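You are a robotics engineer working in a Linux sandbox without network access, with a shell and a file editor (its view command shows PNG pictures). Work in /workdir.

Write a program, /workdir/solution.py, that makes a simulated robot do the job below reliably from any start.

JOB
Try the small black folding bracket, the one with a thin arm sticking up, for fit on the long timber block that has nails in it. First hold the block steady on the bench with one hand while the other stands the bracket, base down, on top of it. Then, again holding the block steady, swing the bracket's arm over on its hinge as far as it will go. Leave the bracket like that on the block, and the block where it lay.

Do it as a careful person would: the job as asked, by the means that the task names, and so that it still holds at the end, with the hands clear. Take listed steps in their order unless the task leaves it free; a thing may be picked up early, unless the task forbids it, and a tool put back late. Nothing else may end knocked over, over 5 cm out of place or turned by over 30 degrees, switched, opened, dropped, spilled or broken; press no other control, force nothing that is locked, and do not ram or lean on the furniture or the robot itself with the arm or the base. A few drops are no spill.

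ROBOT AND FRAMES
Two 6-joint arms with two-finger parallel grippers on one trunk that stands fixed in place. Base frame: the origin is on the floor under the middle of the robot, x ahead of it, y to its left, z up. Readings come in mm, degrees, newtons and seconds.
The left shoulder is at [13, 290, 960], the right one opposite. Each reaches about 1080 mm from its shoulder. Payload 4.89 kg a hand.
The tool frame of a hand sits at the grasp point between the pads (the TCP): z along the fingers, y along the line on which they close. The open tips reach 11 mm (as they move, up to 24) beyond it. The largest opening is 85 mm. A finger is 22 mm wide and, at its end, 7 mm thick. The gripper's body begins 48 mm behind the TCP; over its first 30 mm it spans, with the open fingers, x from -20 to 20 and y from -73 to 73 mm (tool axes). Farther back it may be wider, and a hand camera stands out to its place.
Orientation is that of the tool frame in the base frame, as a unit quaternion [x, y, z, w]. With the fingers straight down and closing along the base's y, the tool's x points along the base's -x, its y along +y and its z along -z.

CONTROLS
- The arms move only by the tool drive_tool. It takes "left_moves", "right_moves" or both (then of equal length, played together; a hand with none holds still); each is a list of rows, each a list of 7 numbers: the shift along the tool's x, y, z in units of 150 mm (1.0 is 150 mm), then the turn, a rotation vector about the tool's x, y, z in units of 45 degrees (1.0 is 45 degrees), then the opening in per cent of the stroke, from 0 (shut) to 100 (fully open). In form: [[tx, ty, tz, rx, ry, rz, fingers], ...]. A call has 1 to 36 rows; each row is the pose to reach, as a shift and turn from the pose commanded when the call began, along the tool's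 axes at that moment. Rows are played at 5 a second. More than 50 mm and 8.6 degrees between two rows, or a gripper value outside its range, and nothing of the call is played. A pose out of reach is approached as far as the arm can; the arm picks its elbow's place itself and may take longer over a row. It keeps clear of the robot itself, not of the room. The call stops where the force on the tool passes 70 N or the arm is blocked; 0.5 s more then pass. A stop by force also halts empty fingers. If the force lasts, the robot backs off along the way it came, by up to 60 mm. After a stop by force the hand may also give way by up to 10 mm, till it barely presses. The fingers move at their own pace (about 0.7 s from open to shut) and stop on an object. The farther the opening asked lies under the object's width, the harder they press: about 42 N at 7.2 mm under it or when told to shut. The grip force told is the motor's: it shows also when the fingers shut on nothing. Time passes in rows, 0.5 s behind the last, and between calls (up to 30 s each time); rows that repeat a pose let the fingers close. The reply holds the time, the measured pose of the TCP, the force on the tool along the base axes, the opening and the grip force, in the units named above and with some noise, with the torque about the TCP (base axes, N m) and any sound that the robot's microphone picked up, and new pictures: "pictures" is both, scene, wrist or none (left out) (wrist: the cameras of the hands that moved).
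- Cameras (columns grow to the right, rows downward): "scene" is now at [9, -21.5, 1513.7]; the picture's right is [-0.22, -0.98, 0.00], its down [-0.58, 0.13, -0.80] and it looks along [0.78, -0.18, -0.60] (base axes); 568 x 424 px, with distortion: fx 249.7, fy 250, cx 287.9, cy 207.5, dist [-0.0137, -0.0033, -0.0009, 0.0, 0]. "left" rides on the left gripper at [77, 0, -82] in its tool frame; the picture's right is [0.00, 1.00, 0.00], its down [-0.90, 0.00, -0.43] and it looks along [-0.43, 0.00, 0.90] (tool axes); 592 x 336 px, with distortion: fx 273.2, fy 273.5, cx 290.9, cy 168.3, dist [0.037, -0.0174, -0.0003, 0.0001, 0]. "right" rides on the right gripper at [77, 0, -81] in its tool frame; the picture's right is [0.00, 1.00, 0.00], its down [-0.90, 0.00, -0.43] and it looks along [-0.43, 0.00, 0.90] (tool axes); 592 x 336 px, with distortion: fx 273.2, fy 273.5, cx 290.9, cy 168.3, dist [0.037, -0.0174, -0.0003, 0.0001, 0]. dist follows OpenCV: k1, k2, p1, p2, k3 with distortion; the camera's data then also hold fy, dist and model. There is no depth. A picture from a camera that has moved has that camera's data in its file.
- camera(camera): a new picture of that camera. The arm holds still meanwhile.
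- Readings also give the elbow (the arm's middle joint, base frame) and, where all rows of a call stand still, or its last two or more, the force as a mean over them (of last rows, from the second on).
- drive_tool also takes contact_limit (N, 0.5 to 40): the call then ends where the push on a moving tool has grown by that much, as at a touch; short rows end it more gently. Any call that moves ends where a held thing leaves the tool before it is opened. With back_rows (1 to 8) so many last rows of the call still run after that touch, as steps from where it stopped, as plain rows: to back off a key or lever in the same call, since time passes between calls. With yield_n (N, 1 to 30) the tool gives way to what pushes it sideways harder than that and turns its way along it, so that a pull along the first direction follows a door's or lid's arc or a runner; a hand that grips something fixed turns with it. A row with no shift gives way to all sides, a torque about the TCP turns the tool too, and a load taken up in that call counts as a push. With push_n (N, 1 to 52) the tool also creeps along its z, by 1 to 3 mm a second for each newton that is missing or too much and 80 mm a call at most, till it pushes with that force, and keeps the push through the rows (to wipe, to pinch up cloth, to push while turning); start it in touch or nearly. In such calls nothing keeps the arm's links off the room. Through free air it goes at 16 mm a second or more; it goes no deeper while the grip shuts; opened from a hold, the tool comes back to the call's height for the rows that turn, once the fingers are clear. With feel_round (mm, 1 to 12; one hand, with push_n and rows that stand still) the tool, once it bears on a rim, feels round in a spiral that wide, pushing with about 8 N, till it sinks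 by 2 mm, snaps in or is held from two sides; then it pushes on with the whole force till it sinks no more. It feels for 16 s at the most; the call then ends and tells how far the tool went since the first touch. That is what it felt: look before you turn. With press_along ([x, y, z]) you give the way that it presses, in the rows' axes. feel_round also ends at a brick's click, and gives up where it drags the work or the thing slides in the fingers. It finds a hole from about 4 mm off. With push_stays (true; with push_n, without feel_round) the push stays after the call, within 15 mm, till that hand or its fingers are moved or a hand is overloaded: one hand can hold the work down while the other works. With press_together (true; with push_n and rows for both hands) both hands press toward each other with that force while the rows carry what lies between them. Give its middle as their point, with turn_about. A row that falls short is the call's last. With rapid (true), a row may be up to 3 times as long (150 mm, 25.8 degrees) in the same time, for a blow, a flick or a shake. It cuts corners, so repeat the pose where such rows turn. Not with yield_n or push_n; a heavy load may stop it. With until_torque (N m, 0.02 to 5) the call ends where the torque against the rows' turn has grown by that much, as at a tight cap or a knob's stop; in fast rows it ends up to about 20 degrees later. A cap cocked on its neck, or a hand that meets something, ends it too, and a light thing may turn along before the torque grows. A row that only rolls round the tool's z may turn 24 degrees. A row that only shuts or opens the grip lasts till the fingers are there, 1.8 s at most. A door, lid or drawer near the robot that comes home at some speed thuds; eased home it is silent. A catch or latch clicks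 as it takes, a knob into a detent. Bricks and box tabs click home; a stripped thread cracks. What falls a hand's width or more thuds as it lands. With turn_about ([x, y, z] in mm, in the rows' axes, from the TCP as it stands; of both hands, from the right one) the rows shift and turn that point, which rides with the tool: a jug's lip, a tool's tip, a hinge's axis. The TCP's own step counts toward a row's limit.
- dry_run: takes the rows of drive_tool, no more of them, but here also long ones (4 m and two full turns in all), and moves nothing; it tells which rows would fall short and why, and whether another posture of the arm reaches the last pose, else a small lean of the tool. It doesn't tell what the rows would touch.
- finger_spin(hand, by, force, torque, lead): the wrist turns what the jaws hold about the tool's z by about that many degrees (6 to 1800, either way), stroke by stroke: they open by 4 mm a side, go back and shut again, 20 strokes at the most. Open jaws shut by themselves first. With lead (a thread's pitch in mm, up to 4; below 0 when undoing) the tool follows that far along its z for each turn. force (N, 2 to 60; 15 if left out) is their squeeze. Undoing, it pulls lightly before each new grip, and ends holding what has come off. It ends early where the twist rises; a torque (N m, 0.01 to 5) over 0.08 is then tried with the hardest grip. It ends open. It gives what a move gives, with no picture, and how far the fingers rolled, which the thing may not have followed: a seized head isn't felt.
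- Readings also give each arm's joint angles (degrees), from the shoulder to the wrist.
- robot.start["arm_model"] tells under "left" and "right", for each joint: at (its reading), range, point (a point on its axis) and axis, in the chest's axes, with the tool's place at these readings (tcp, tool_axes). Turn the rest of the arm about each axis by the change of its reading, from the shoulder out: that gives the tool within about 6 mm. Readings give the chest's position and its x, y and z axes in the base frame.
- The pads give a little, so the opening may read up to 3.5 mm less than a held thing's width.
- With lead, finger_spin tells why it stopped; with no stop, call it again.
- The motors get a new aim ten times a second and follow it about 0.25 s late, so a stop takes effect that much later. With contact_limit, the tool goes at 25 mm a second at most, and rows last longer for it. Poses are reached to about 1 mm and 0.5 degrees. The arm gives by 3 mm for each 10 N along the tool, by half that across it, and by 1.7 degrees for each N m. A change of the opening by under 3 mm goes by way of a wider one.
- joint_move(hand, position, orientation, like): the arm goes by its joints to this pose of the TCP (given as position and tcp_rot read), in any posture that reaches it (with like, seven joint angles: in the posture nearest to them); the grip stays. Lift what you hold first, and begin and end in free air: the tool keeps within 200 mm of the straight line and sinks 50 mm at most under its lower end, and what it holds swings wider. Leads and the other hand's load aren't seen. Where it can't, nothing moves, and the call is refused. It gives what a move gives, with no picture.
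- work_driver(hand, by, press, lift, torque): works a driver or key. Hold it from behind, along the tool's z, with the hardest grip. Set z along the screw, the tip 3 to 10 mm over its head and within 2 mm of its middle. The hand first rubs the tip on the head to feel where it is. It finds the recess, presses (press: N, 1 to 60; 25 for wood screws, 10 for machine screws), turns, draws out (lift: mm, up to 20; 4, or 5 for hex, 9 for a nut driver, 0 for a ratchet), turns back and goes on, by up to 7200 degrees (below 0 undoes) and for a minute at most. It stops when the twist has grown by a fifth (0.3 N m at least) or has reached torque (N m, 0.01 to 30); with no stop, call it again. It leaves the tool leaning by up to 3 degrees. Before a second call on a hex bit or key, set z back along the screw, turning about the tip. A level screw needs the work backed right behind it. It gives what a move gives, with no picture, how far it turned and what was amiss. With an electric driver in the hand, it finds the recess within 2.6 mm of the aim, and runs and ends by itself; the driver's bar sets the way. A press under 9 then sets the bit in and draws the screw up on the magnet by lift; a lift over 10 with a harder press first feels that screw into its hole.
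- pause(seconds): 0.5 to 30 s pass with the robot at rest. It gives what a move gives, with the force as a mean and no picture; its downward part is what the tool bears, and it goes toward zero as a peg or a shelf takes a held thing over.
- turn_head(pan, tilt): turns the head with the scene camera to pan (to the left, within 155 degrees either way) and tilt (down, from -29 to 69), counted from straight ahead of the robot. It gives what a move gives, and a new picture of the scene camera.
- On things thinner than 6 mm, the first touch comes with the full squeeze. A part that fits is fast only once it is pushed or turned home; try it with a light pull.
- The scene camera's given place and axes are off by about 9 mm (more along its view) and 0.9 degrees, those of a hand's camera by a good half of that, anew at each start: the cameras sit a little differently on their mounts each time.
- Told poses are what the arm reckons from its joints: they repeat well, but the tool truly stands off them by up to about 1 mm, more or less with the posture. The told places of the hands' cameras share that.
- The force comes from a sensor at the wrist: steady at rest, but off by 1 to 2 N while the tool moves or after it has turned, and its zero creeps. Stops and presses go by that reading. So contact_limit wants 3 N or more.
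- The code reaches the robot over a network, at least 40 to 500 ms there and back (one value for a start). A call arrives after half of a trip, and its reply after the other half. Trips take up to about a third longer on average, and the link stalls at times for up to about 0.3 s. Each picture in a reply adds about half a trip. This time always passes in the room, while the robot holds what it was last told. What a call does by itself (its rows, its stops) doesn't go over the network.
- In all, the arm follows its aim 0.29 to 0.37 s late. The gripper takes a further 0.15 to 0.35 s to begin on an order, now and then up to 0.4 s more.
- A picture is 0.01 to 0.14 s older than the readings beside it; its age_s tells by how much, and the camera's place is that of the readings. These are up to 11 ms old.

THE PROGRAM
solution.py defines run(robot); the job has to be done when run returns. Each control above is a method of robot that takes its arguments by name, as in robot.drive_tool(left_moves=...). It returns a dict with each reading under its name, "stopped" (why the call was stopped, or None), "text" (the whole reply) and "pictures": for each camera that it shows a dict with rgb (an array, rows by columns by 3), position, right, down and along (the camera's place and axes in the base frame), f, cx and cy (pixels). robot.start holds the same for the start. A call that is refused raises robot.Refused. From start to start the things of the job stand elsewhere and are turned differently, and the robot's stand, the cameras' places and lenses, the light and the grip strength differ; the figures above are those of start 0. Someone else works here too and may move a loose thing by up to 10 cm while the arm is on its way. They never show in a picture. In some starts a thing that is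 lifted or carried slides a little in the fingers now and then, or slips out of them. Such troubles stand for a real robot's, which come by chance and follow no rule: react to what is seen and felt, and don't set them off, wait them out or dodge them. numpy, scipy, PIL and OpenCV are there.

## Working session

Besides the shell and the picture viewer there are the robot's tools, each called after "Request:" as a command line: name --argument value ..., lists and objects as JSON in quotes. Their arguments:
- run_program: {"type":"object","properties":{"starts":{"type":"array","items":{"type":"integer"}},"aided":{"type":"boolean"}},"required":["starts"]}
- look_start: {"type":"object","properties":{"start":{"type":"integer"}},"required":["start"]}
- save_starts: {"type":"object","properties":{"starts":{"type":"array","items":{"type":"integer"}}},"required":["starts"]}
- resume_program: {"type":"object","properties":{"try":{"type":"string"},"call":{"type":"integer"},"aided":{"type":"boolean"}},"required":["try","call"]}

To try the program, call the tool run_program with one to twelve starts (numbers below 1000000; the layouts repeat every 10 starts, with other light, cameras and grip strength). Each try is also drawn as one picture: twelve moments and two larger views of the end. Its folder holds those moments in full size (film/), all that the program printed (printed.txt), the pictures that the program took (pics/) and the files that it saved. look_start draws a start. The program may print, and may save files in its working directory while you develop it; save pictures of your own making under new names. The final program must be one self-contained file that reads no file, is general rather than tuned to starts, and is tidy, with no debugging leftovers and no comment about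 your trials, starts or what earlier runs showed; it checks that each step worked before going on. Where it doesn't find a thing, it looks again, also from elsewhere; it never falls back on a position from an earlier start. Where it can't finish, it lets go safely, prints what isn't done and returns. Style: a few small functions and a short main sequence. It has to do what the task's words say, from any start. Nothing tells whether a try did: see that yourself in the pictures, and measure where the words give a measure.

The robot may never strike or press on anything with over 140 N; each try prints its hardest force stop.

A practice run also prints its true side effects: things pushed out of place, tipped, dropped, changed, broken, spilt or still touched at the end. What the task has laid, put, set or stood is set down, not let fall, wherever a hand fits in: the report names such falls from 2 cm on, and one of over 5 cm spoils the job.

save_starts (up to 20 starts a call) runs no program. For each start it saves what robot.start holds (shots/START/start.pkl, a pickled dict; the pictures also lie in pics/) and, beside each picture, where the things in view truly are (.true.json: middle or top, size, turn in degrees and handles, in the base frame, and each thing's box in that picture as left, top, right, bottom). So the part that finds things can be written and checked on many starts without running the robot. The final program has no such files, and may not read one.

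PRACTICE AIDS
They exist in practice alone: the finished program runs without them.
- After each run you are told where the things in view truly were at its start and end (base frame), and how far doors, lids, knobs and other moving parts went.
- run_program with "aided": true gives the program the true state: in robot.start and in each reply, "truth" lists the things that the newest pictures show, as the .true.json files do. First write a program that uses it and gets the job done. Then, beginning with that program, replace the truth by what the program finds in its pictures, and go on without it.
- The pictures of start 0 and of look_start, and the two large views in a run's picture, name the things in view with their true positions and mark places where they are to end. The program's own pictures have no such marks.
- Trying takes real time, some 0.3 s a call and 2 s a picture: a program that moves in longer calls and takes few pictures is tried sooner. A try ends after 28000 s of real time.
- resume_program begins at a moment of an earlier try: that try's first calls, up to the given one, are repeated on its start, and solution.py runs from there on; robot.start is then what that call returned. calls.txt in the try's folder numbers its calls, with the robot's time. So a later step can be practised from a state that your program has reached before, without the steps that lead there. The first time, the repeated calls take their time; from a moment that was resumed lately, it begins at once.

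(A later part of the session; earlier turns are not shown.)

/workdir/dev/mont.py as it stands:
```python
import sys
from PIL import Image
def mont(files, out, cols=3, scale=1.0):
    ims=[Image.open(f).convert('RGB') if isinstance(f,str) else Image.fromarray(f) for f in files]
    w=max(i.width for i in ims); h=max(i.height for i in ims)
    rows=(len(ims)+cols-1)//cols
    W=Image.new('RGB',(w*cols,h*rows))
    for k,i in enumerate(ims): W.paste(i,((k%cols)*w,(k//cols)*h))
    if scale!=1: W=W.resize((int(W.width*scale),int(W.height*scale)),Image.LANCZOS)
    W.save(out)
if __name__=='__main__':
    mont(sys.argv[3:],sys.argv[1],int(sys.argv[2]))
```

Request:
resume_program --try "003_start0" --call 13 --aided true

```text
start 0: the program ran to its end; ended at 61 s after 18 calls; force stops 0; side effects: timber block is still touched; picture: runs/004_start0/film.png
truly, at the start (base frame, mm): timber block middle [642.0, 71.0, 975.0], turned -73.0 degrees; folding bracket middle [637.0, -175.0, 958.0], turned 112.0 degrees; bracket arm middle [645.0, -195.0, 995.0], turned to 0.0 degrees (shut 0.0, open 55.0); started nail middle [613.0, 167.0, 1017.0], slid to 0.0 (shut 0.0, open 28.0); beech dowel middle [639.0, 81.0, 1010.0], slid to 0.0 (shut 0.0, open 25.0); rusty nail middle [668.0, -15.0, 998.0], slid to 0.0 (shut 0.0, open 30.0)
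truly, at the end (base frame, mm): timber block middle [642.0, 71.0, 975.0], turned -73.0 degrees; folding bracket middle [661.0, 28.0, 1028.0], turned 152.0 degrees; bracket arm middle [662.0, 27.0, 1035.0], turned to 55.0 degrees (shut 0.0, open 55.0); started nail middle [613.0, 166.0, 1017.0], slid to 0.0 (shut 0.0, open 28.0); beech dowel middle [639.0, 80.0, 1010.0], slid to 0.0 (shut 0.0, open 25.0); rusty nail middle [668.0, -15.0, 998.0], slid to 0.0 (shut 0.0, open 30.0); broad plastic scraper middle [876.0, 248.0, 942.0], turned -87.0 degrees; orange flat screwdriver middle [880.0, 48.0, 953.0], turned -86.0 degrees; black combination spanner middle [876.0, -184.0, 942.0], turned -84.0 degrees; shaft handwheel middle [1000.0, 97.0, 1019.0], turned to -0.0 degrees (shut 0.0, open 360.0); gearbox cover middle [990.0, -190.0, 1028.0], slid to 0.0 (shut -1.0, open 1.0); filler pipe middle [1015.0, -220.0, 1067.0], turned to 0.0 degrees (shut 0.0, open 180.0)
truly, parts that move: bracket arm turns from 0 (shut) to 55 (open) degrees: 0 at the start, 0 to 55 on the way, 55 at the end; started nail slides from 0 (shut) to 28 (open) mm: 0 at the start, 0 to 0 on the way, 0 at the end; beech dowel slides from 0 (shut) to 25 (open) mm: 0 at the start, 0 to 0 on the way, 0 at the end; rusty nail slides from 0 (shut) to 30 (open) mm: 0 at the start, 0 to 0 on the way, 0 at the end; shaft handwheel turns from 0 (shut) to 360 (open) degrees: -0 at the start, -0 to -0 on the way, -0 at the end; gearbox cover slides from -1 (shut) to 1 (open) mm: 0 at the start, 0 to 0 on the way, 0 at the end; filler pipe turns from 0 (shut) to 180 (open) degrees: 0 at the start, 0 to 0 on the way, 0 at the end
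pre 28.9 [691.0, 11.2, 1173.1] [0.7, 1.2, 0.2] [-0.17, 0.13, 0.0] 0.0  L [-1.5, 1.0, 14.4]
       [[661.0, 27.0, 1028.0], 152.0, 0] 0.6
-8 32.1 [691.7, 10.0, 1126.3] [0.6, 0.2, 0.9] [0.01, 0.08, -0.01] 0.0  L [-1.2, 1.0, 15.1]
       [[661.0, 27.0, 1028.0], 152.0, 0] 0.7
-4 33.7 [687.9, 12.9, 1125.3] [1.1, 0.9, 0.0] [-0.11, 0.16, -0.02] 0.0  L [-0.9, 0.5, 14.3]
       [[661.0, 27.0, 1028.0], 152.0, 0] 0.7
0 35.4 [683.7, 15.6, 1122.7] [2.2, 1.0, -0.1] [-0.14, 0.33, -0.01] 0.0  L [-0.6, 0.9, 14.9]
       [[661.0, 27.0, 1028.0], 152.0, 0] 0.7
4 36.8 [679.6, 17.3, 1121.7] [1.2, 0.8, -0.2] [-0.08, 0.08, 0.0] 0.0  L [-0.9, 0.6, 15.1]
       [[661.0, 27.0, 1028.0], 152.0, 0] 2.9
8 38.4 [675.6, 19.1, 1119.5] [1.8, 0.0, 1.1] [-0.02, 0.22, 0.0] 0.0  L [-1.0, 1.0, 15.0]
       [[661.0, 27.0, 1028.0], 152.0, 0] 6.7
12 40.1 [671.1, 21.3, 1116.7] [1.3, -0.4, 0.7] [-0.05, 0.16, 0.01] 0.0  L [-0.9, 0.7, 14.8]
       [[661.0, 27.0, 1028.0], 152.0, 0] 11.3
18 41.8 [665.9, 24.4, 1111.9] [1.1, 0.4, 0.3] [-0.04, 0.1, -0.02] 0.0  L [-0.8, 0.3, 15.3]
       [[661.0, 27.0, 1028.0], 152.0, 0] 17.4
25 43.4 [659.3, 27.4, 1106.3] [1.5, -0.1, 0.5] [0.0, 0.15, 0.0] 0.0  L [-0.4, 0.6, 15.3]
       [[661.0, 27.0, 1028.0], 152.0, 0] 24.2
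32 45.1 [655.0, 30.9, 1099.2] [0.5, 0.2, 1.2] [0.01, 0.09, 0.01] 0.0  L [-0.6, 0.9, 15.5]
       [[661.0, 27.0, 1028.0], 152.0, 0] 31.4
40 47.0 [649.2, 32.9, 1091.2] [0.7, 0.7, 1.0] [-0.02, 0.07, -0.01] 0.0  L [-1.2, 0.6, 14.8]
       [[661.0, 27.0, 1028.0], 152.0, 0] 39.3
46 48.6 [646.7, 34.8, 1084.1] [0.7, 0.5, 0.5] [-0.05, 0.08, -0.01] 0.0  L [-0.5, 0.5, 14.7]
       [[661.0, 28.0, 1028.0], 152.0, 0] 45.5
50 50.3 [644.5, 36.0, 1078.7] [0.7, 1.0, 0.7] [-0.15, 0.19, 0.01] 0.0  L [-0.4, 0.8, 14.3]
       [[661.0, 28.0, 1028.0], 152.0, 0] 49.8
53 51.7 [643.0, 36.1, 1075.5] [0.7, 1.0, 1.2] [-0.06, 0.15, 0.0] 0.0  L [-0.6, 0.7, 15.2]
       [[661.0, 28.0, 1028.0], 152.0, 0] 52.4
55 53.2 [642.9, 36.7, 1073.1] [0.9, -0.2, 1.5] [-0.13, 0.11, 0.01] 0.0  L [-0.6, 0.8, 14.7]
       [[661.0, 28.0, 1028.0], 152.0, 0] 55.0
57 54.7 [643.0, 36.7, 1073.1] [0.4, 0.8, 6.2] [-0.22, -0.13, 0.01] 0.0  L [-0.4, 0.8, 14.8]
       [[661.0, 28.0, 1028.0], 152.0, 0] 55.0
up 57.0 [643.8, 36.2, 1169.5] [1.3, 0.0, 0.9] [0.0, 0.2, 0.0] 0.0  L [-0.4, 0.6, 14.9]
       [[661.0, 28.0, 1028.0], 152.0, 0] 55.0
side 60.5 [642.2, -8.0, 1140.7] [-2.0, 5.4, 0.9] [-0.77, -0.3, -0.28] 85.2  L [-0.2, 0.2, 14.5]
       [[661.0, 28.0, 1028.0], 152.0, 0] 55.0
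```

```bash
cd /workdir; d=$(ls -d runs/* | tail -1); cat $d/printed.txt | cut -c1-200; python dev/mont.py m0.png 3 $(ls $d/pics/*right.png | tail -18 | awk 'NR%2==0')
```

```text
pre 28.9 [691.0, 11.2, 1173.1] [0.7, 1.2, 0.2] [-0.17, 0.13, 0.0] 0.0  L [-1.5, 1.0, 14.4]
       [[661.0, 27.0, 1028.0], 152.0, 0] 0.6
-8 32.1 [691.7, 10.0, 1126.3] [0.6, 0.2, 0.9] [0.01, 0.08, -0.01] 0.0  L [-1.2, 1.0, 15.1]
       [[661.0, 27.0, 1028.0], 152.0, 0] 0.7
-4 33.7 [687.9, 12.9, 1125.3] [1.1, 0.9, 0.0] [-0.11, 0.16, -0.02] 0.0  L [-0.9, 0.5, 14.3]
       [[661.0, 27.0, 1028.0], 152.0, 0] 0.7
0 35.4 [683.7, 15.6, 1122.7] [2.2, 1.0, -0.1] [-0.14, 0.33, -0.01] 0.0  L [-0.6, 0.9, 14.9]
       [[661.0, 27.0, 1028.0], 152.0, 0] 0.7
4 36.8 [679.6, 17.3, 1121.7] [1.2, 0.8, -0.2] [-0.08, 0.08, 0.0] 0.0  L [-0.9, 0.6, 15.1]
       [[661.0, 27.0, 1028.0], 152.0, 0] 2.9
8 38.4 [675.6, 19.1, 1119.5] [1.8, 0.0, 1.1] [-0.02, 0.22, 0.0] 0.0  L [-1.0, 1.0, 15.0]
       [[661.0, 27.0, 1028.0], 152.0, 0] 6.7
12 40.1 [671.1, 21.3, 1116.7] [1.3, -0.4, 0.7] [-0.05, 0.16, 0.01] 0.0  L [-0.9, 0.7, 14.8]
       [[661.0, 27.0, 1028.0], 152.0, 0] 11.3
18 41.8 [665.9, 24.4, 1111.9] [1.1, 0.4, 0.3] [-0.04, 0.1, -0.02] 0.0  L [-0.8, 0.3, 15.3]
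       [[661.0, 27.0, 1028.0], 152.0, 0] 17.4
25 43.4 [659.3, 27.4, 1106.3] [1.5, -0.1, 0.5] [0.0, 0.15, 0.0] 0.0  L [-0.4, 0.6, 15.3]
       [[661.0, 27.0, 1028.0], 152.0, 0] 24.2
32 45.1 [655.0, 30.9, 1099.2] [0.5, 0.2, 1.2] [0.01, 0.09, 0.01] 0.0  L [-0.6, 0.9, 15.5]
       [[661.0, 27.0, 1028.0], 152.0, 0] 31.4
40 47.0 [649.2, 32.9, 1091.2] [0.7, 0.7, 1.0] [-0.02, 0.07, -0.01] 0.0  L [-1.2, 0.6, 14.8]
       [[661.0, 27.0, 1028.0], 152.0, 0] 39.3
46 48.6 [646.7, 34.8, 1084.1] [0.7, 0.5, 0.5] [-0.05, 0.08, -0.01] 0.0  L [-0.5, 0.5, 14.7]
       [[661.0, 28.0, 1028.0], 152.0, 0] 45.5
50 50.3 [644.5, 36.0, 1078.7] [0.7, 1.0, 0.7] [-0.15, 0.19, 0.01] 0.0  L [-0.4, 0.8, 14.3]
       [[661.0, 28.0, 1028.0], 152.0, 0] 49.8
53 51.7 [643.0, 36.1, 1075.5] [0.7, 1.0, 1.2] [-0.06, 0.15, 0.0] 0.0  L [-0.6, 0.7, 15.2]
       [[661.0, 28.0, 1028.0], 152.0, 0] 52.4
55 53.2 [642.9, 36.7, 1073.1] [0.9, -0.2, 1.5] [-0.13, 0.11, 0.01] 0.0  L [-0.6, 0.8, 14.7]
       [[661.0, 28.0, 1028.0], 152.0, 0] 55.0
57 54.7 [643.0, 36.7, 1073.1] [0.4, 0.8, 6.2] [-0.22, -0.13, 0.01] 0.0  L [-0.4, 0.8, 14.8]
       [[661.0, 28.0, 1028.0], 152.0, 0] 55.0
up 57.0 [643.8, 36.2, 1169.5] [1.3, 0.0, 0.9] [0.0, 0.2, 0.0] 0.0  L [-0.4, 0.6, 14.9]
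       [[661.0, 28.0, 1028.0], 152.0, 0] 55.0
side 60.5 [642.2, -8.0, 1140.7] [-2.0, 5.4, 0.9] [-0.77, -0.3, -0.28] 85.2  L [-0.2, 0.2, 14.5]
       [[661.0, 28.0, 1028.0], 152.0, 0] 55.0
```

View /workdir/m0.png

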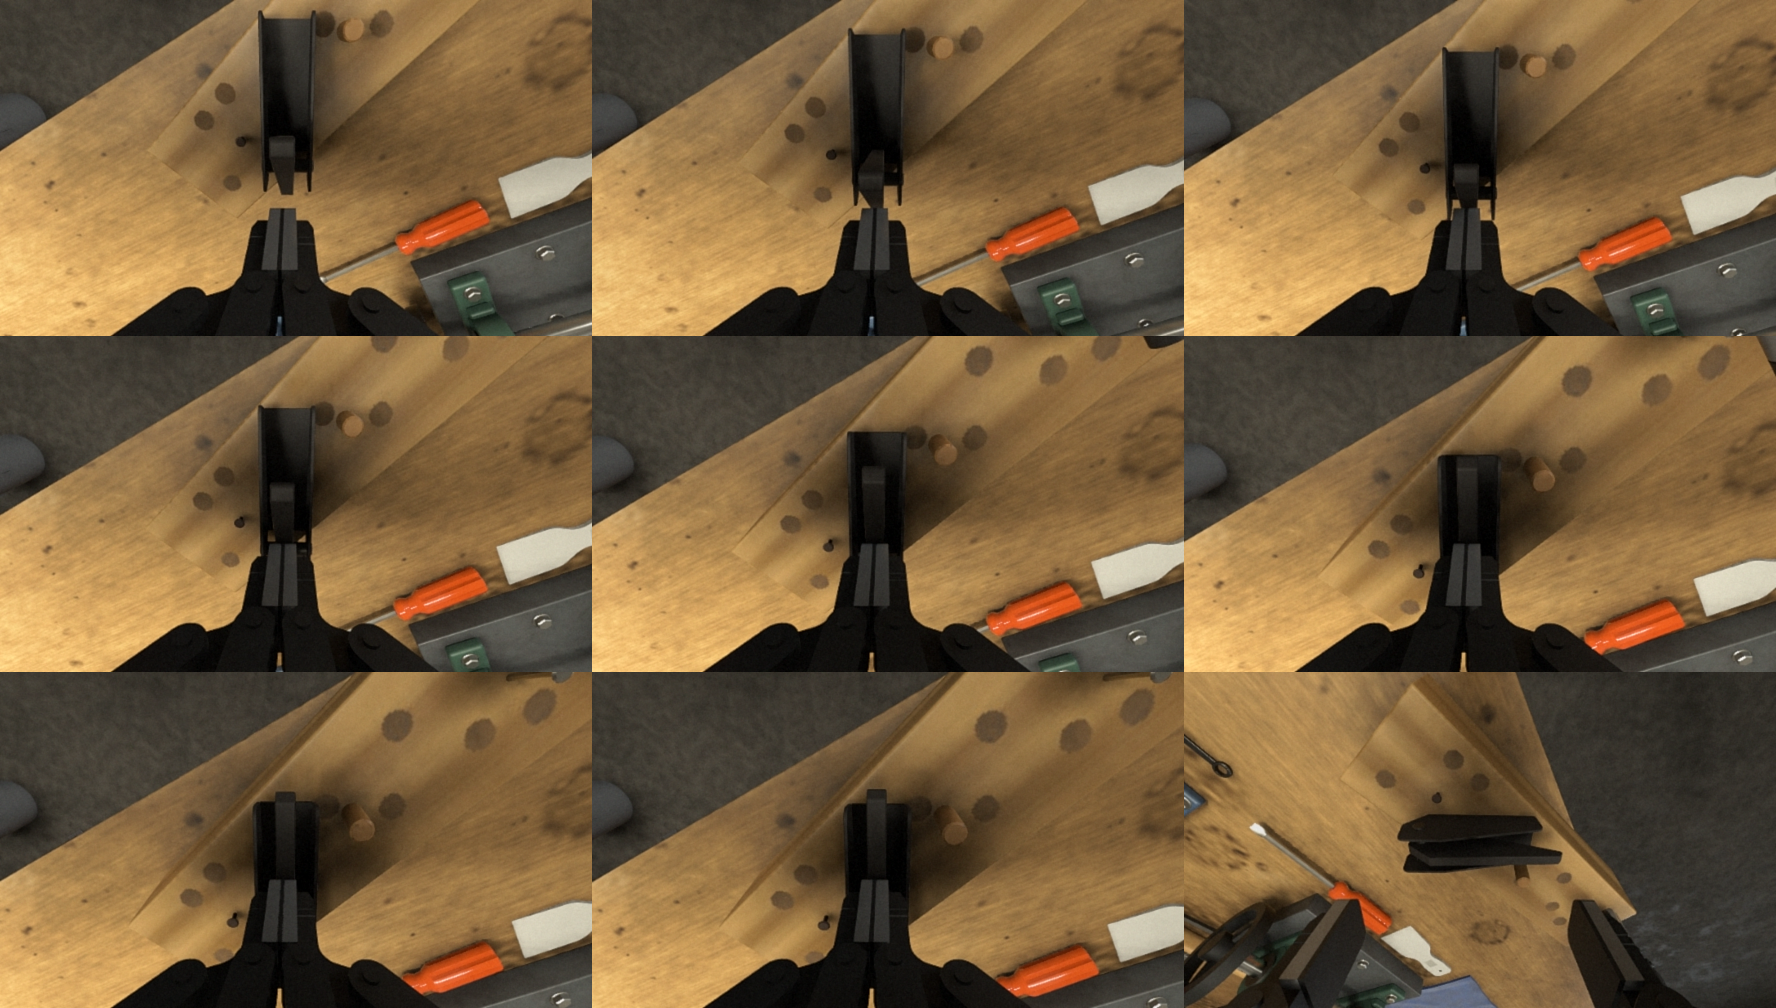

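```bash
cd /workdir; cat > dev/collect.py <<'EOF'
import numpy as np, cv2, pickle
from scipy.spatial.transform import Rotation as Rot
Z = np.array([0, 0, 1.])
def unit(a): return np.array([np.cos(np.radians(a)), np.sin(np.radians(a)), 0])
def wrap(a, m=360): return (a + m / 2) % m - m / 2
def tool(h, lean): return Rot.from_euler('ZY', [h, 180 - lean], degrees=True)
def radial(hand, p): return np.degrees(np.arctan2(p[1] - (290 if hand == 'left' else -290), p[0]))
class Bot:
    def __init__(s, robot):
        s.r = robot; s.last = dict(robot.start); s.grip = {'left': 100, 'right': 100}; s.log = []; s.T = {}
        s.note('start', robot.start)
    def note(s, tag, rep):
        s.last.update(rep)
        if rep.get('pictures'):
            s.T.update({t['name']: t for t in rep['truth']}); s.log.append((tag, dict(rep)))
        return rep
    def pose(s, h):
        R = Rot.from_quat(s.last[h + '_tcp_rot']); y, z = R.apply([[0, 1, 0], [0, 0, 1]])
        hd = np.degrees(np.arctan2(-y[0], y[1]))
        return np.array([*s.last[h + '_position'], hd, np.degrees(np.arctan2(z @ unit(hd), -z[2]))])
    def rows(s, h, poses):
        p0 = np.array(s.last[h + '_position']); Ri = Rot.from_quat(s.last[h + '_tcp_rot']).inv()
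        return [[float(v) for v in (*(Ri.apply(q[:3] - p0) / 150), *((Ri * tool(*q[3:])).as_rotvec(degrees=True) / 45), s.grip[h])] for q in poses]
    def move(s, tag, h, p, hd, lean, grip=None, step=40, hold=0, **kw):
        if grip is not None: s.grip[h] = grip
        a, b = s.pose(h), np.array([*p, hd, lean])
        n = int(max(1, np.ceil(np.linalg.norm((b - a)[:3]) / step), np.ceil(np.linalg.norm((b - a)[3:]) / 7.5)))
        poses = list(np.linspace(a, b, n + 1)[1:]) + [b] * hold
        while len(poses) > 22:
            s.note(tag, s.r.drive_tool(**{h + '_moves': s.rows(h, poses[:18])})); poses = poses[18:]
        rep = s.note(tag, s.r.drive_tool(**{h + '_moves': s.rows(h, poses)}, **kw))
        s.show(tag, rep, h, b)
        return rep
    def show(s, tag, rep, h, b):
        t = s.T.get('folding bracket', {})
        print(tag, rep['t'], 'err', np.round(s.pose(h) - b, 1), rep[h + '_ft_force'], rep[h + '_gripper_width'], (rep['stopped'] or '')[:70], 'j', [round(v) for v in rep[h + '_joint angles']], '|', *([t.get(k) for k in ('centre', 'yaw', 'tilt')] + [s.T.get('bracket arm', {}).get('now')] if rep.get('pictures') else []))
    def look(s, tag, h, target, hd, lean, dist, grip=100):
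        R = tool(hd, lean)
        return s.move(tag, h, target - R.apply(np.array([-0.43, 0, 0.903]) * dist + [77, 0, -81]), hd, lean, grip=grip, pictures='wrist')
    def bracket(s):
        t = s.T['folding bracket']; return np.array(t['centre']) - 18 * Z, t['yaw']
    def block(s):
        t = s.T['timber block']; return np.array(t['centre']) + 35 * Z, 90 + wrap(t['yaw'] - 90, 180)
LEAN = 25
def job(robot, b):
    b.move('survey', 'left', [560, 210, 1320], 0, 0)
    b.move('survey', 'right', [560, -210, 1320], 0, 0, pictures='both')
    b.note('survey', robot.camera(camera='left'))
    bl, by = b.block()
    b.look('blockL1', 'left', bl + unit(by) * 40, by - 90 - 40, 15, 300)
    bl, by = b.block()
    b.look('blockL2', 'left', bl + unit(by) * 110, by - 90 - 20, 10, 230)
    bl, by = b.block(); u = unit(by)
    hold = bl + u * 127 - unit(by - 90) * 20
    b.move('above', 'left', hold + Z * 90, by - 90, 0, grip=0, pictures='wrist')
    b.move('near', 'left', hold + Z * 36, by - 90, 0)
    b.move('touch', 'left', hold + Z * 15, by - 90, 0, contact_limit=5)
    b.note('press', robot.drive_tool(left_moves=[[0, 0, 0, 0, 0, 0, 0]] * 10, push_n=15, push_stays=True))
    b.look('blockR1', 'right', bl - u * 50, by - 90 + 40, 20, 300)
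    b.look('blockR2', 'right', bl - u * 70, by - 90 + 10, 25, 240)
    br, ry = b.bracket(); r0 = radial('right', br)
    b.move('up', 'right', b.pose('right')[:3] + 40 * Z, *b.pose('right')[3:])
    b.look('side', 'right', br + 50 * Z, r0 + wrap(ry + 90 - r0, 180), 15, 260)
    br, ry = b.bracket(); gh = r0 + wrap(ry - r0, 180)
    zt = tool(gh, LEAN).apply(Z)
    b.look('end', 'right', br + 50 * Z, gh, 15, 260)
    br, ry = b.bracket(); gh = r0 + wrap(ry - r0, 180)
    g = br - 11 * unit(ry) + 80 * Z - 5 * zt
    b.move('pre', 'right', g - 75 * zt, gh, LEAN, grip=60, pictures='wrist')
    br, ry = b.bracket(); gh = r0 + wrap(ry - r0, 180); zt = tool(gh, LEAN).apply(Z)
    g = br - 11 * unit(ry) + 80 * Z - 5 * zt
    b.move('at', 'right', g, gh, LEAN, pictures='wrist')
    b.move('grip', 'right', g, gh, LEAN, grip=0, hold=3, pictures='wrist')
    b.move('lift', 'right', g + 120 * Z, gh, LEAN, step=25, pictures='wrist')
    spot = bl - u * 45; r1 = radial('right', spot)
    ph = r1 + wrap(by + 45 - r1, 90); ny = ry + ph - gh; zt = tool(ph, LEAN).apply(Z)
    tgt = spot + unit(ny) * (-7.5 - 11) + 80 * Z - 5 * zt
    b.move('over', 'right', tgt + 50 * Z, ph, LEAN, step=25, pictures='wrist')
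    if b.last['right_gripper_width'] < 4:
        b.move('lost', 'right', [560, -210, 1320], 0, 0, grip=100, pictures='both'); return
    b.move('near', 'right', tgt + 15 * Z, ph, LEAN, step=25, pictures='wrist')
    b.move('down', 'right', tgt - 8 * Z, ph, LEAN, step=3, contact_limit=5, pictures='wrist')
    p = b.pose('right')[:3]
    b.move('open', 'right', p, ph, LEAN, grip=60, hold=3)
    b.move('back', 'right', p - 75 * zt, ph, LEAN, pictures='wrist')
    br, ry = b.bracket(); print('want', spot - 7.5 * unit(ny), wrap(ny), 'sense', np.round(unit(ry) @ unit(ph)))
    b.look('placed', 'right', br + 40 * Z, r1 + (-45 if ph > r1 else 45), 20, 270)
    br, ry = b.bracket(); e = unit(ry); ph = r1 + wrap(ry - r1, 180); xt, _, zt = tool(ph, LEAN).as_matrix().T
    def tcp(a):
        el = np.radians(52.9 - a); al = np.cos(el) * e + np.sin(el) * Z; n = -np.sin(el) * e + np.cos(el) * Z
        c, s = np.cos(np.radians(a)), np.sin(np.radians(a))
        root = br + e * (-40 - 12 * c + 20 * s) + Z * (20 + 12 * s + 20 * c)
        f = xt * np.sign(xt @ e); k = 1 if f @ n < 0 else -1
        return np.array([*(root + al * (53 + 11 * k) - 11 * k * f - 24 * zt), ph, LEAN])
    q = tcp(-8)
    b.move('foldpre', 'right', q[:3] + 50 * Z - 10 * e, ph, LEAN, grip=0)
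    b.move('fold0', 'right', q[:3], ph, LEAN, step=20, pictures='wrist')
    poses = [tcp(a) for a in np.arange(-5, 52, 3)] + [tcp(52) - [0, 0, d, 0, 0] for d in np.arange(1.5, 13, 1.5)]
    rep = b.note('fold', robot.drive_tool(right_moves=b.rows('right', poses), contact_limit=8, pictures='wrist')); b.show('fold', rep, 'right', tcp(55))
    b.move('up', 'right', b.pose('right')[:3] + 70 * Z, ph, LEAN)
    b.look('folded', 'right', br + 20 * Z, r1 + (-45 if ph > r1 else 45), 25, 250)
    q = b.pose('left'); b.move('off', 'left', q[:3] + 120 * Z, *q[3:])
def run(robot):
    b = Bot(robot)
    try: job(robot, b)
    finally: pickle.dump(b.log, open('log.pkl', 'wb'))
EOF
cp dev/collect.py solution.py
```

```text
(no output)
```

Request:
run_program --starts '[1,4,8]' --aided true

```text
start 1: the program ran to its end; ended at 71 s after 30 calls; force stops 0; side effects: none; picture: runs/005_start1/film.png
truly, at the start (base frame, mm): timber block middle [719.0, 83.0, 975.0], turned -94.0 degrees; folding bracket middle [806.0, -144.0, 958.0], turned -116.0 degrees; bracket arm middle [815.0, -124.0, 995.0], turned to 0.0 degrees (shut 0.0, open 55.0); beech dowel middle [720.0, 93.0, 1010.0], slid to 0.0 (shut 0.0, open 25.0); started nail middle [727.0, 183.0, 1017.0], slid to 0.0 (shut 0.0, open 28.0); rusty nail middle [712.0, -7.0, 998.0], slid to 0.0 (shut 0.0, open 30.0)
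truly, at the end (base frame, mm): timber block middle [719.0, 83.0, 975.0], turned -95.0 degrees; folding bracket middle [722.0, 43.0, 1028.0], turned -139.0 degrees; bracket arm middle [723.0, 43.0, 1035.0], turned to 55.0 degrees (shut 0.0, open 55.0); started nail middle [727.0, 183.0, 1017.0], slid to 0.0 (shut 0.0, open 28.0); beech dowel middle [720.0, 93.0, 1010.0], slid to 0.0 (shut 0.0, open 25.0); broad plastic scraper middle [926.0, 248.0, 942.0], turned -87.0 degrees; orange flat screwdriver middle [930.0, 48.0, 953.0], turned -86.0 degrees; shaft handwheel middle [1050.0, 97.0, 1019.0], turned to -0.0 degrees (shut 0.0, open 360.0); hex cover bolt middle [996.0, -132.0, 1037.0], turned to 0.0 degrees (shut 0.0, open 180.0); black combination spanner middle [926.0, -184.0, 942.0], turned -84.0 degrees
truly, parts that move: bracket arm turns from 0 (shut) to 55 (open) degrees: 0 at the start, 0 to 55 on the way, 55 at the end; beech dowel slides from 0 (shut) to 25 (open) mm: 0 at the start, 0 to 0 on the way, 0 at the end; started nail slides from 0 (shut) to 28 (open) mm: 0 at the start, 0 to 0 on the way, 0 at the end; rusty nail slides from 0 (shut) to 30 (open) mm: 0 at the start, 0 to 0 on the way, -0 at the end; shaft handwheel turns from 0 (shut) to 360 (open) degrees: -0 at the start, -0 to -0 on the way, -0 at the end; hex cover bolt turns from 0 (shut) to 180 (open) degrees: 0 at the start, 0 to 0 on the way, 0 at the end; socket cap screw turns from 0 (shut) to 360 (open) degrees: 0 at the start, 0 to 0 on the way, 0 at the end; gearbox cover slides from -1 (shut) to 1 (open) mm: 0 at the start, 0 to 0 on the way, 0 at the end
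.2  j [29, 18, 0, 76, 117, 99, 21] |
side 26.7 err [-0.4  0.2 -0.2 -0.2 -0.2] [-1.6, -0.4, -0.3] 85.2  j [17, 29, 0, 59, 99, 100, 43] | [806.0, -144.0, 958.0] -116.0 0 0.0
end 30.6 err [ 0.7  0.2 -0.2  0.3 -0.1] [1.0, 1.1, 0.4] 85.2  j [2, 28, 0, 59, 94, 77, -62] | [806.0, -144.0, 958.0] -116.0 0 0.0
pre 32.4 err [-0.4 -0.4  0.8  0.1  0.3] [0.9, 0.4, 0.2] 51.2  j [2, 30, 0, 66, 108, 68, -59] | [806.0, -144.0, 958.0] -116.0 0 0.0
at 34.0 err [ 0.3  0.  -0.6 -0.  -0.1] [1.0, 0.7, 0.8] 51.2  j [5, 34, 0, 69, 117, 69, -57] | [806.0, -144.0, 958.0] -116.0 0 0.0
grip 36.0 err [-0.2  0.4  0.5  0.1 -0.2] [0.7, 0.1, 0.5] 8.0  j [5, 34, 0, 69, 116, 69, -57] | [806.0, -144.0, 958.0] -116.0 0 0.0
lift 38.2 err [ 0.1 -0.9 -0.4  0.   0.2] [0.8, 0.6, -2.5] 8.0  j [4, 33, 0, 54, 100, 68, -57] | [806.0, -145.0, 1077.0] -116.0 1 -0.0
over 41.2 err [ 1.   1.   0.3 -0.2  0.2] [0.4, -0.1, -2.9] 8.0  j [24, 31, 0, 59, 114, 83, -16] | [723.0, 44.0, 1078.0] -139.0 0 -0.0
near 42.8 err [ 0.3 -0.3 -0.9 -0.2 -0.2] [0.1, 0.2, -2.4] 8.0  j [23, 31, 0, 64, 119, 83, -16] | [722.0, 43.0, 1042.0] -139.0 0 -0.0
down 45.6 err [-0.6 -0.2  8.3 -0.2  0.1] [-0.2, -0.7, -0.9] 8.0 stopped in row 8 (right hand): the force on the tool changed by as muc j [23, 31, 0, 66, 121, 83, -16] | [721.0, 43.0, 1028.0] -139.0 0 0.3
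open 47.7 err [ 0.3  0.  -0.1  0.4  0.1] [-0.2, -0.5, 0.0] 50.8  j [23, 31, 0, 66, 121, 82, -16] |
back 49.1 err [ 0.1 -0.6  0.  -0.1  0.1] [0.2, 0.0, -1.2] 50.8  j [22, 26, 0, 64, 114, 82, -17] | [722.0, 43.0, 1028.0] -139.0 0 0.3
want [ 721.52128053   43.03006046 1010.        ] -139.0 sense -1.0
placed 53.0 err [ 0.7  0.8  0.1 -0.1 -0.2] [-1.4, -1.1, -0.8] 85.2  j [36, 33, 0, 45, 89, 106, 55] | [722.0, 43.0, 1028.0] -139.0 0 0.3
foldpre 56.0 err [-0.4  0.5 -0.1  0.   0. ] [-0.5, -0.3, 0.2] 0.0  j [24, 36, 0, 46, 106, 83, -16] |
fold0 57.7 err [ 0.1 -0.8  0.4  0.   0. ] [0.3, -0.1, 0.2] 0.0  j [24, 33, 0, 58, 115, 83, -16] | [722.0, 43.0, 1028.0] -139.0 0 0.4
fold 64.1 err [ 1.7  0.3 -0.7  0.   0. ] [-0.6, -0.3, 0.5] 0.0 stopped in row 26 (right hand): the force on the tool changed by as mu j [22, 26, 0, 77, 127, 82, -17] | [722.0, 43.0, 1028.0] -139.0 0 55.0
up 65.9 err [-0.2  0.7 -0.4  0.   0. ] [0.1, -0.6, -1.0] 0.0  j [22, 25, 0, 68, 117, 82, -17] |
folded 68.7 err [-0.   0.1  0.   0.   0.2] [-2.0, -1.5, -0.8] 85.2  j [37, 31, 0, 57, 101, 111, 55] | [722.0, 43.0, 1028.0] -139.0 0 55.0
off 70.5 err [ 0.3  0.1 -7.7 -0.  -0.3] [-0.4, -0.1, -1.0] 0.0  j [6, 25, 0, 59, 84, 90, 2] |

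start 4: the program ran to its end; ended at 76 s after 30 calls; force stops 0; side effects: none; picture: runs/005_start4/film.png
truly, at the start (base frame, mm): timber block middle [712.0, 244.0, 975.0], turned -81.0 degrees; folding bracket middle [781.0, -189.0, 958.0], turned 37.0 degrees; bracket arm middle [763.0, -202.0, 995.0], turned to 0.0 degrees (shut 0.0, open 55.0); rusty nail middle [726.0, 155.0, 998.0], slid to 0.0 (shut 0.0, open 30.0); beech dowel middle [710.0, 254.0, 1010.0], slid to 0.0 (shut 0.0, open 25.0)
truly, at the end (base frame, mm): timber block middle [712.0, 244.0, 975.0], turned -81.0 degrees; folding bracket middle [714.0, 193.0, 1028.0], turned 54.0 degrees; bracket arm middle [714.0, 193.0, 1035.0], turned to 55.0 degrees (shut 0.0, open 55.0); started nail middle [697.0, 343.0, 1017.0], slid to 0.0 (shut 0.0, open 28.0); beech dowel middle [711.0, 254.0, 1010.0], slid to 0.0 (shut 0.0, open 25.0); broad plastic scraper middle [876.0, 248.0, 942.0], turned -87.0 degrees; orange flat screwdriver middle [880.0, 48.0, 953.0], turned -86.0 degrees; shaft handwheel middle [1000.0, 97.0, 1019.0], turned to -0.0 degrees (shut 0.0, open 360.0); microfibre cloth middle [1003.0, 497.0, 943.0], its own corners [[837.0, 666.0, 944.0], [835.0, 343.0, 943.0], [1158.0, 334.0, 944.0], [1160.0, 658.0, 943.0]], 100% lying open
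truly, parts that move: bracket arm turns from 0 (shut) to 55 (open) degrees: 0 at the start, 0 to 55 on the way, 55 at the end; rusty nail slides from 0 (shut) to 30 (open) mm: 0 at the start, 0 to 0 on the way, 0 at the end; beech dowel slides from 0 (shut) to 25 (open) mm: 0 at the start, 0 to 0 on the way, 0 at the end; started nail slides from 0 (shut) to 28 (open) mm: 0 at the start, 0 to 0 on the way, 0 at the end; shaft handwheel turns from 0 (shut) to 360 (open) degrees: -0 at the start, -0 to -0 on the way, -0 at the end; hex cover bolt turns from 0 (shut) to 180 (open) degrees: 0 at the start, 0 to 0 on the way, 0 at the end; socket cap screw turns from 0 (shut) to 360 (open) degrees: 0 at the start, 0 to 0 on the way, 0 at the end; gearbox cover slides from -1 (shut) to 1 (open) mm: 0 at the start, 0 to 0 on the way, 0 at the end
 [-0.9, -2.4, -0.2] 85.1  j [37, 33, 0, 54, 111, 97, 16] |
side 28.5 err [ 0.6 -0.3  1.1 -0.2 -0.3] [-1.1, 2.0, -1.9] 85.1  j [17, 32, 0, 53, 90, 104, 70] | [781.0, -189.0, 958.0] 37.0 0 0.0
end 32.4 err [0.2 0.1 0.6 0.1 0.1] [-0.4, -3.0, 1.7] 85.1  j [2, 17, 0, 76, 106, 81, -35] | [781.0, -189.0, 958.0] 37.0 0 0.0
pre 34.1 err [ 0.4  0.6 -0.2  0.  -0.1] [-0.9, -3.4, 1.0] 51.2  j [1, 18, 0, 85, 123, 76, -34] | [781.0, -189.0, 958.0] 37.0 0 0.0
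at 35.9 err [-0.3 -0.   0.5  0.  -0.1] [0.0, -3.5, 1.1] 51.2  j [2, 24, 0, 86, 132, 76, -32] | [781.0, -189.0, 958.0] 37.0 0 0.0
grip 38.6 err [-0.  -0.2 -0.2  0.   0.2] [-0.9, -2.9, 0.9] 8.0  j [2, 24, 0, 86, 132, 76, -32] | [781.0, -189.0, 958.0] 37.0 0 0.0
lift 41.0 err [ 0.5 -0.1 -0.7  0.   0.1] [-0.1, -3.3, -1.4] 8.0  j [2, 21, 0, 74, 115, 76, -32] | [781.0, -189.0, 1078.0] 37.0 0 -0.0
over 45.5 err [-1.   0.4 -0.7 -0.  -0.1] [-0.2, -4.2, -0.9] 8.0  j [32, 44, 0, 38, 105, 81, -20] | [714.0, 194.0, 1078.0] 54.0 0 -0.0
near 47.1 err [ 0.5 -0.2  1.  -0.1 -0. ] [-0.2, -3.5, -0.6] 8.0  j [32, 43, 0, 44, 110, 81, -20] | [715.0, 193.0, 1044.0] 54.0 0 -0.0
down 50.1 err [-0.2 -0.6  7.6 -0.   0.2] [0.3, -0.1, -0.3] 8.0 stopped in row 8 (right hand): the force on the tool changed by as muc j [32, 43, 0, 47, 113, 80, -20] | [714.0, 193.0, 1028.0] 54.0 0 0.2
open 52.1 err [ 0.1  1.  -0.3  0.  -0.5] [-0.5, -0.3, 0.4] 51.5  j [32, 43, 0, 46, 112, 81, -20] |
back 53.6 err [-0.1 -1.1  0.  -0.1  0.3] [-0.3, -0.2, 0.2] 51.5  j [31, 37, 0, 46, 107, 80, -21] | [715.0, 193.0, 1028.0] 54.0 0 0.2
want [ 714.63116153  193.48639722 1010.        ] 54.0 sense 1.0
placed 56.9 err [ 0.6 -2.  -1.2  2.1  0.3] [-0.2, 2.7, -2.0] 85.1  j [43, 57, 0, 2, 72, 106, 50] | [715.0, 193.0, 1028.0] 54.0 0 0.2
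foldpre 60.0 err [-0.1 -0.4  0.6 -0.   0.1] [-0.2, -0.2, 0.0] 0.0  j [30, 36, 0, 47, 106, 80, -22] |
fold0 61.9 err [-0.  -0.1 -0.8 -0.1  0.1] [0.3, 0.0, 0.5] 0.0  j [31, 38, 0, 52, 113, 80, -21] | [715.0, 193.0, 1028.0] 54.0 0 0.2
fold 68.2 err [-0.6 -0.9 -0.1  0.4  0.1] [-0.4, -0.4, -0.2] 0.0 stopped in row 26 (right hand): the force on the tool changed by as mu j [32, 47, 0, 42, 112, 81, -20] | [714.0, 193.0, 1028.0] 54.0 0 55.0
up 70.8 err [ 0.8  0.5  0.  -0.1 -0.6] [0.0, 0.0, -0.5] 0.0  j [32, 50, 0, 26, 99, 81, -20] |
folded 73.6 err [ 0.4  0.2 -0.6 -0.3  0.4] [-0.8, 3.0, -2.2] 85.1  j [45, 47, 0, 30, 92, 111, 53] | [714.0, 193.0, 1028.0] 54.0 0 55.0
off 75.5 err [-0.5  1.3 -7.  -0.  -0.2] [0.3, -0.1, -0.5] 0.0  j [-8, 15, 0, 73, 88, 90, 1] |

start 8: the program ran to its end; ended at 66 s after 31 calls; force stops 0; side effects: none; picture: runs/005_start8/film.png
truly, at the start (base frame, mm): timber block middle [701.0, 261.0, 975.0], turned 61.0 degrees; folding bracket middle [636.0, -355.0, 958.0], turned -87.0 degrees; bracket arm middle [635.0, -333.0, 995.0], turned to 0.0 degrees (shut 0.0, open 55.0); started nail middle [653.0, 173.0, 1017.0], slid to 0.0 (shut 0.0, open 28.0); beech dowel middle [696.0, 252.0, 1010.0], slid to 0.0 (shut 0.0, open 25.0)
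truly, at the end (base frame, mm): timber block middle [701.0, 261.0, 975.0], turned 61.0 degrees; folding bracket middle [672.0, 219.0, 1028.0], turned 16.0 degrees; bracket arm middle [671.0, 219.0, 1035.0], turned to 55.0 degrees (shut 0.0, open 55.0); started nail middle [653.0, 173.0, 1017.0], slid to 0.0 (shut 0.0, open 28.0); rusty nail middle [744.0, 340.0, 998.0], slid to 0.0 (shut 0.0, open 30.0); beech dowel middle [696.0, 252.0, 1010.0], slid to 0.0 (shut 0.0, open 25.0); broad plastic scraper middle [876.0, 197.0, 942.0], turned -87.0 degrees; orange flat screwdriver middle [880.0, -2.0, 953.0], turned -86.0 degrees; microfibre cloth middle [1003.0, 447.0, 943.0], its own corners [[838.0, 616.0, 944.0], [835.0, 293.0, 943.0], [1158.0, 284.0, 944.0], [1161.0, 608.0, 943.0]], 100% lying open; shaft handwheel middle [1000.0, 47.0, 1019.0], turned to -0.0 degrees (shut 0.0, open 360.0)
truly, parts that move: bracket arm turns from 0 (shut) to 55 (open) degrees: 0 at the start, 0 to 55 on the way, 55 at the end; started nail slides from 0 (shut) to 28 (open) mm: 0 at the start, 0 to 0 on the way, 0 at the end; beech dowel slides from 0 (shut) to 25 (open) mm: 0 at the start, 0 to 0 on the way, 0 at the end; rusty nail slides from 0 (shut) to 30 (open) mm: 0 at the start, 0 to 0 on the way, 0 at the end; shaft handwheel turns from 0 (shut) to 360 (open) degrees: -0 at the start, -0 to -0 on the way, -0 at the end; split pin slides from 0 (shut) to 26 (open) mm: -0 at the start, -0 to -0 on the way, -0 at the end; gearbox cover slides from -1 (shut) to 1 (open) mm: 0 at the start, 0 to 0 on the way, 0 at the end; filler pipe turns from 0 (shut) to 180 (open) degrees: 0 at the start, 0 to 0 on the way, 0 at the end
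0.9, -1.0] 85.1  j [48, 50, 0, 20, 81, 113, 64] |
side 25.0 err [-2.8 -0.2 -0.  -0.5 -0.4] [-0.7, 0.0, -0.4] 85.1  j [-10, -9, 0, 105, 110, 87, -12] | [636.0, -355.0, 958.0] -87.0 0 0.0
end 28.2 err [-0.7  0.3  0.2  0.1 -0. ] [-1.6, -0.5, 0.0] 85.1  j [7, 13, 0, 78, 91, 105, 94] | [636.0, -355.0, 958.0] -87.0 0 0.0
pre 29.4 err [ 0.1  0.3  0.2  0.1 -0.2] [-1.6, -0.2, 0.3] 51.2  j [8, 14, 0, 84, 96, 115, 95] | [636.0, -355.0, 958.0] -87.0 0 0.0
at 30.6 err [-0.4  0.1  0.3  0.1  0. ] [-1.9, 0.0, 0.2] 51.2  j [5, 15, 0, 93, 108, 115, 92] | [636.0, -355.0, 958.0] -87.0 0 0.0
grip 32.2 err [-0.  -0.4 -0.3  0.1 -0.1] [-1.7, 0.7, 0.5] 8.0  j [5, 15, 0, 93, 108, 115, 92] | [636.0, -355.0, 958.0] -87.0 0 0.2
lift 34.0 err [ 0.2  0.5 -0.1 -0.4  0.3] [-1.6, -0.1, -2.6] 8.0  j [5, 13, 0, 79, 90, 115, 92] | [636.0, -354.0, 1078.0] -87.0 0 -0.0
over 40.2 err [ 0.8 -0.4 -0.6 -0.3 -0. ] [-0.2, -1.0, -4.0] 8.0  j [41, 44, 0, 36, 104, 100, 23] | [673.0, 219.0, 1077.0] 16.0 0 -0.0
near 41.4 err [ 0.3  0.4  0.4  0.1 -0. ] [-0.4, -1.0, -3.5] 8.0  j [41, 44, 0, 43, 110, 100, 22] | [672.0, 219.0, 1043.0] 16.0 0 -0.0
down 43.6 err [ 0.  -0.2  8.   0.1 -0. ] [0.3, 0.1, -0.2] 8.0 stopped in row 8 (right hand): the force on the tool changed by as muc j [41, 44, 0, 46, 112, 100, 22] | [672.0, 219.0, 1028.0] 16.0 0 0.4
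open 45.9 err [ 0.3  0.3  0.  -0.1 -0. ] [-0.1, -0.2, 0.0] 51.5  j [41, 44, 0, 46, 112, 100, 23] |
back 47.1 err [-1.   0.   0.  -0.1  0.2] [0.2, 0.0, -0.2] 51.5  j [42, 39, 0, 43, 105, 101, 24] | [672.0, 219.0, 1028.0] 16.0 0 0.4
want [ 671.97410437  219.57483301 1010.        ] 16.0 sense 1.0
placed 49.9 err [ 0.1  0.3  0.1 -0.3 -0.1] [1.7, 0.1, -0.4] 85.1  j [28, 38, 0, 37, 87, 74, -52] | [672.0, 219.0, 1028.0] 16.0 0 0.4
foldpre 52.6 err [-0.2  0.2  0.3  0.2  0.1] [0.4, -0.4, -0.3] 0.0  j [42, 38, 0, 44, 104, 101, 24] |
fold0 54.0 err [-0.  -0.7 -0.6  0.2  0.1] [0.2, -0.4, -0.1] 0.0  j [42, 39, 0, 50, 112, 100, 23] | [672.0, 219.0, 1028.0] 16.0 0 0.5
fold 59.7 err [-1.  -0.3  0.7 -0.2  0.4] [0.8, 0.2, 1.2] 0.0 stopped in row 26 (right hand): the force on the tool changed by as mu j [40, 47, 0, 42, 113, 100, 22] | [672.0, 219.0, 1028.0] 16.0 0 55.0
up 61.9 err [ 1.4  0.5 -0.7 -0.2 -0.3] [-0.2, 0.7, 0.1] 0.0  j [40, 50, 0, 26, 99, 100, 22] |
folded 64.4 err [-0.1  0.9  0.8  0.  -0.1] [1.7, 0.1, -0.8] 85.1  j [27, 34, 0, 51, 100, 70, -52] | [672.0, 219.0, 1028.0] 16.0 0 55.0
off 65.8 err [ 0.4  0.3 -7.7 -0.  -0.5] [-0.2, 0.0, -0.8] 0.0  j [-8, 26, 0, 57, 83, 90, -37] |
```

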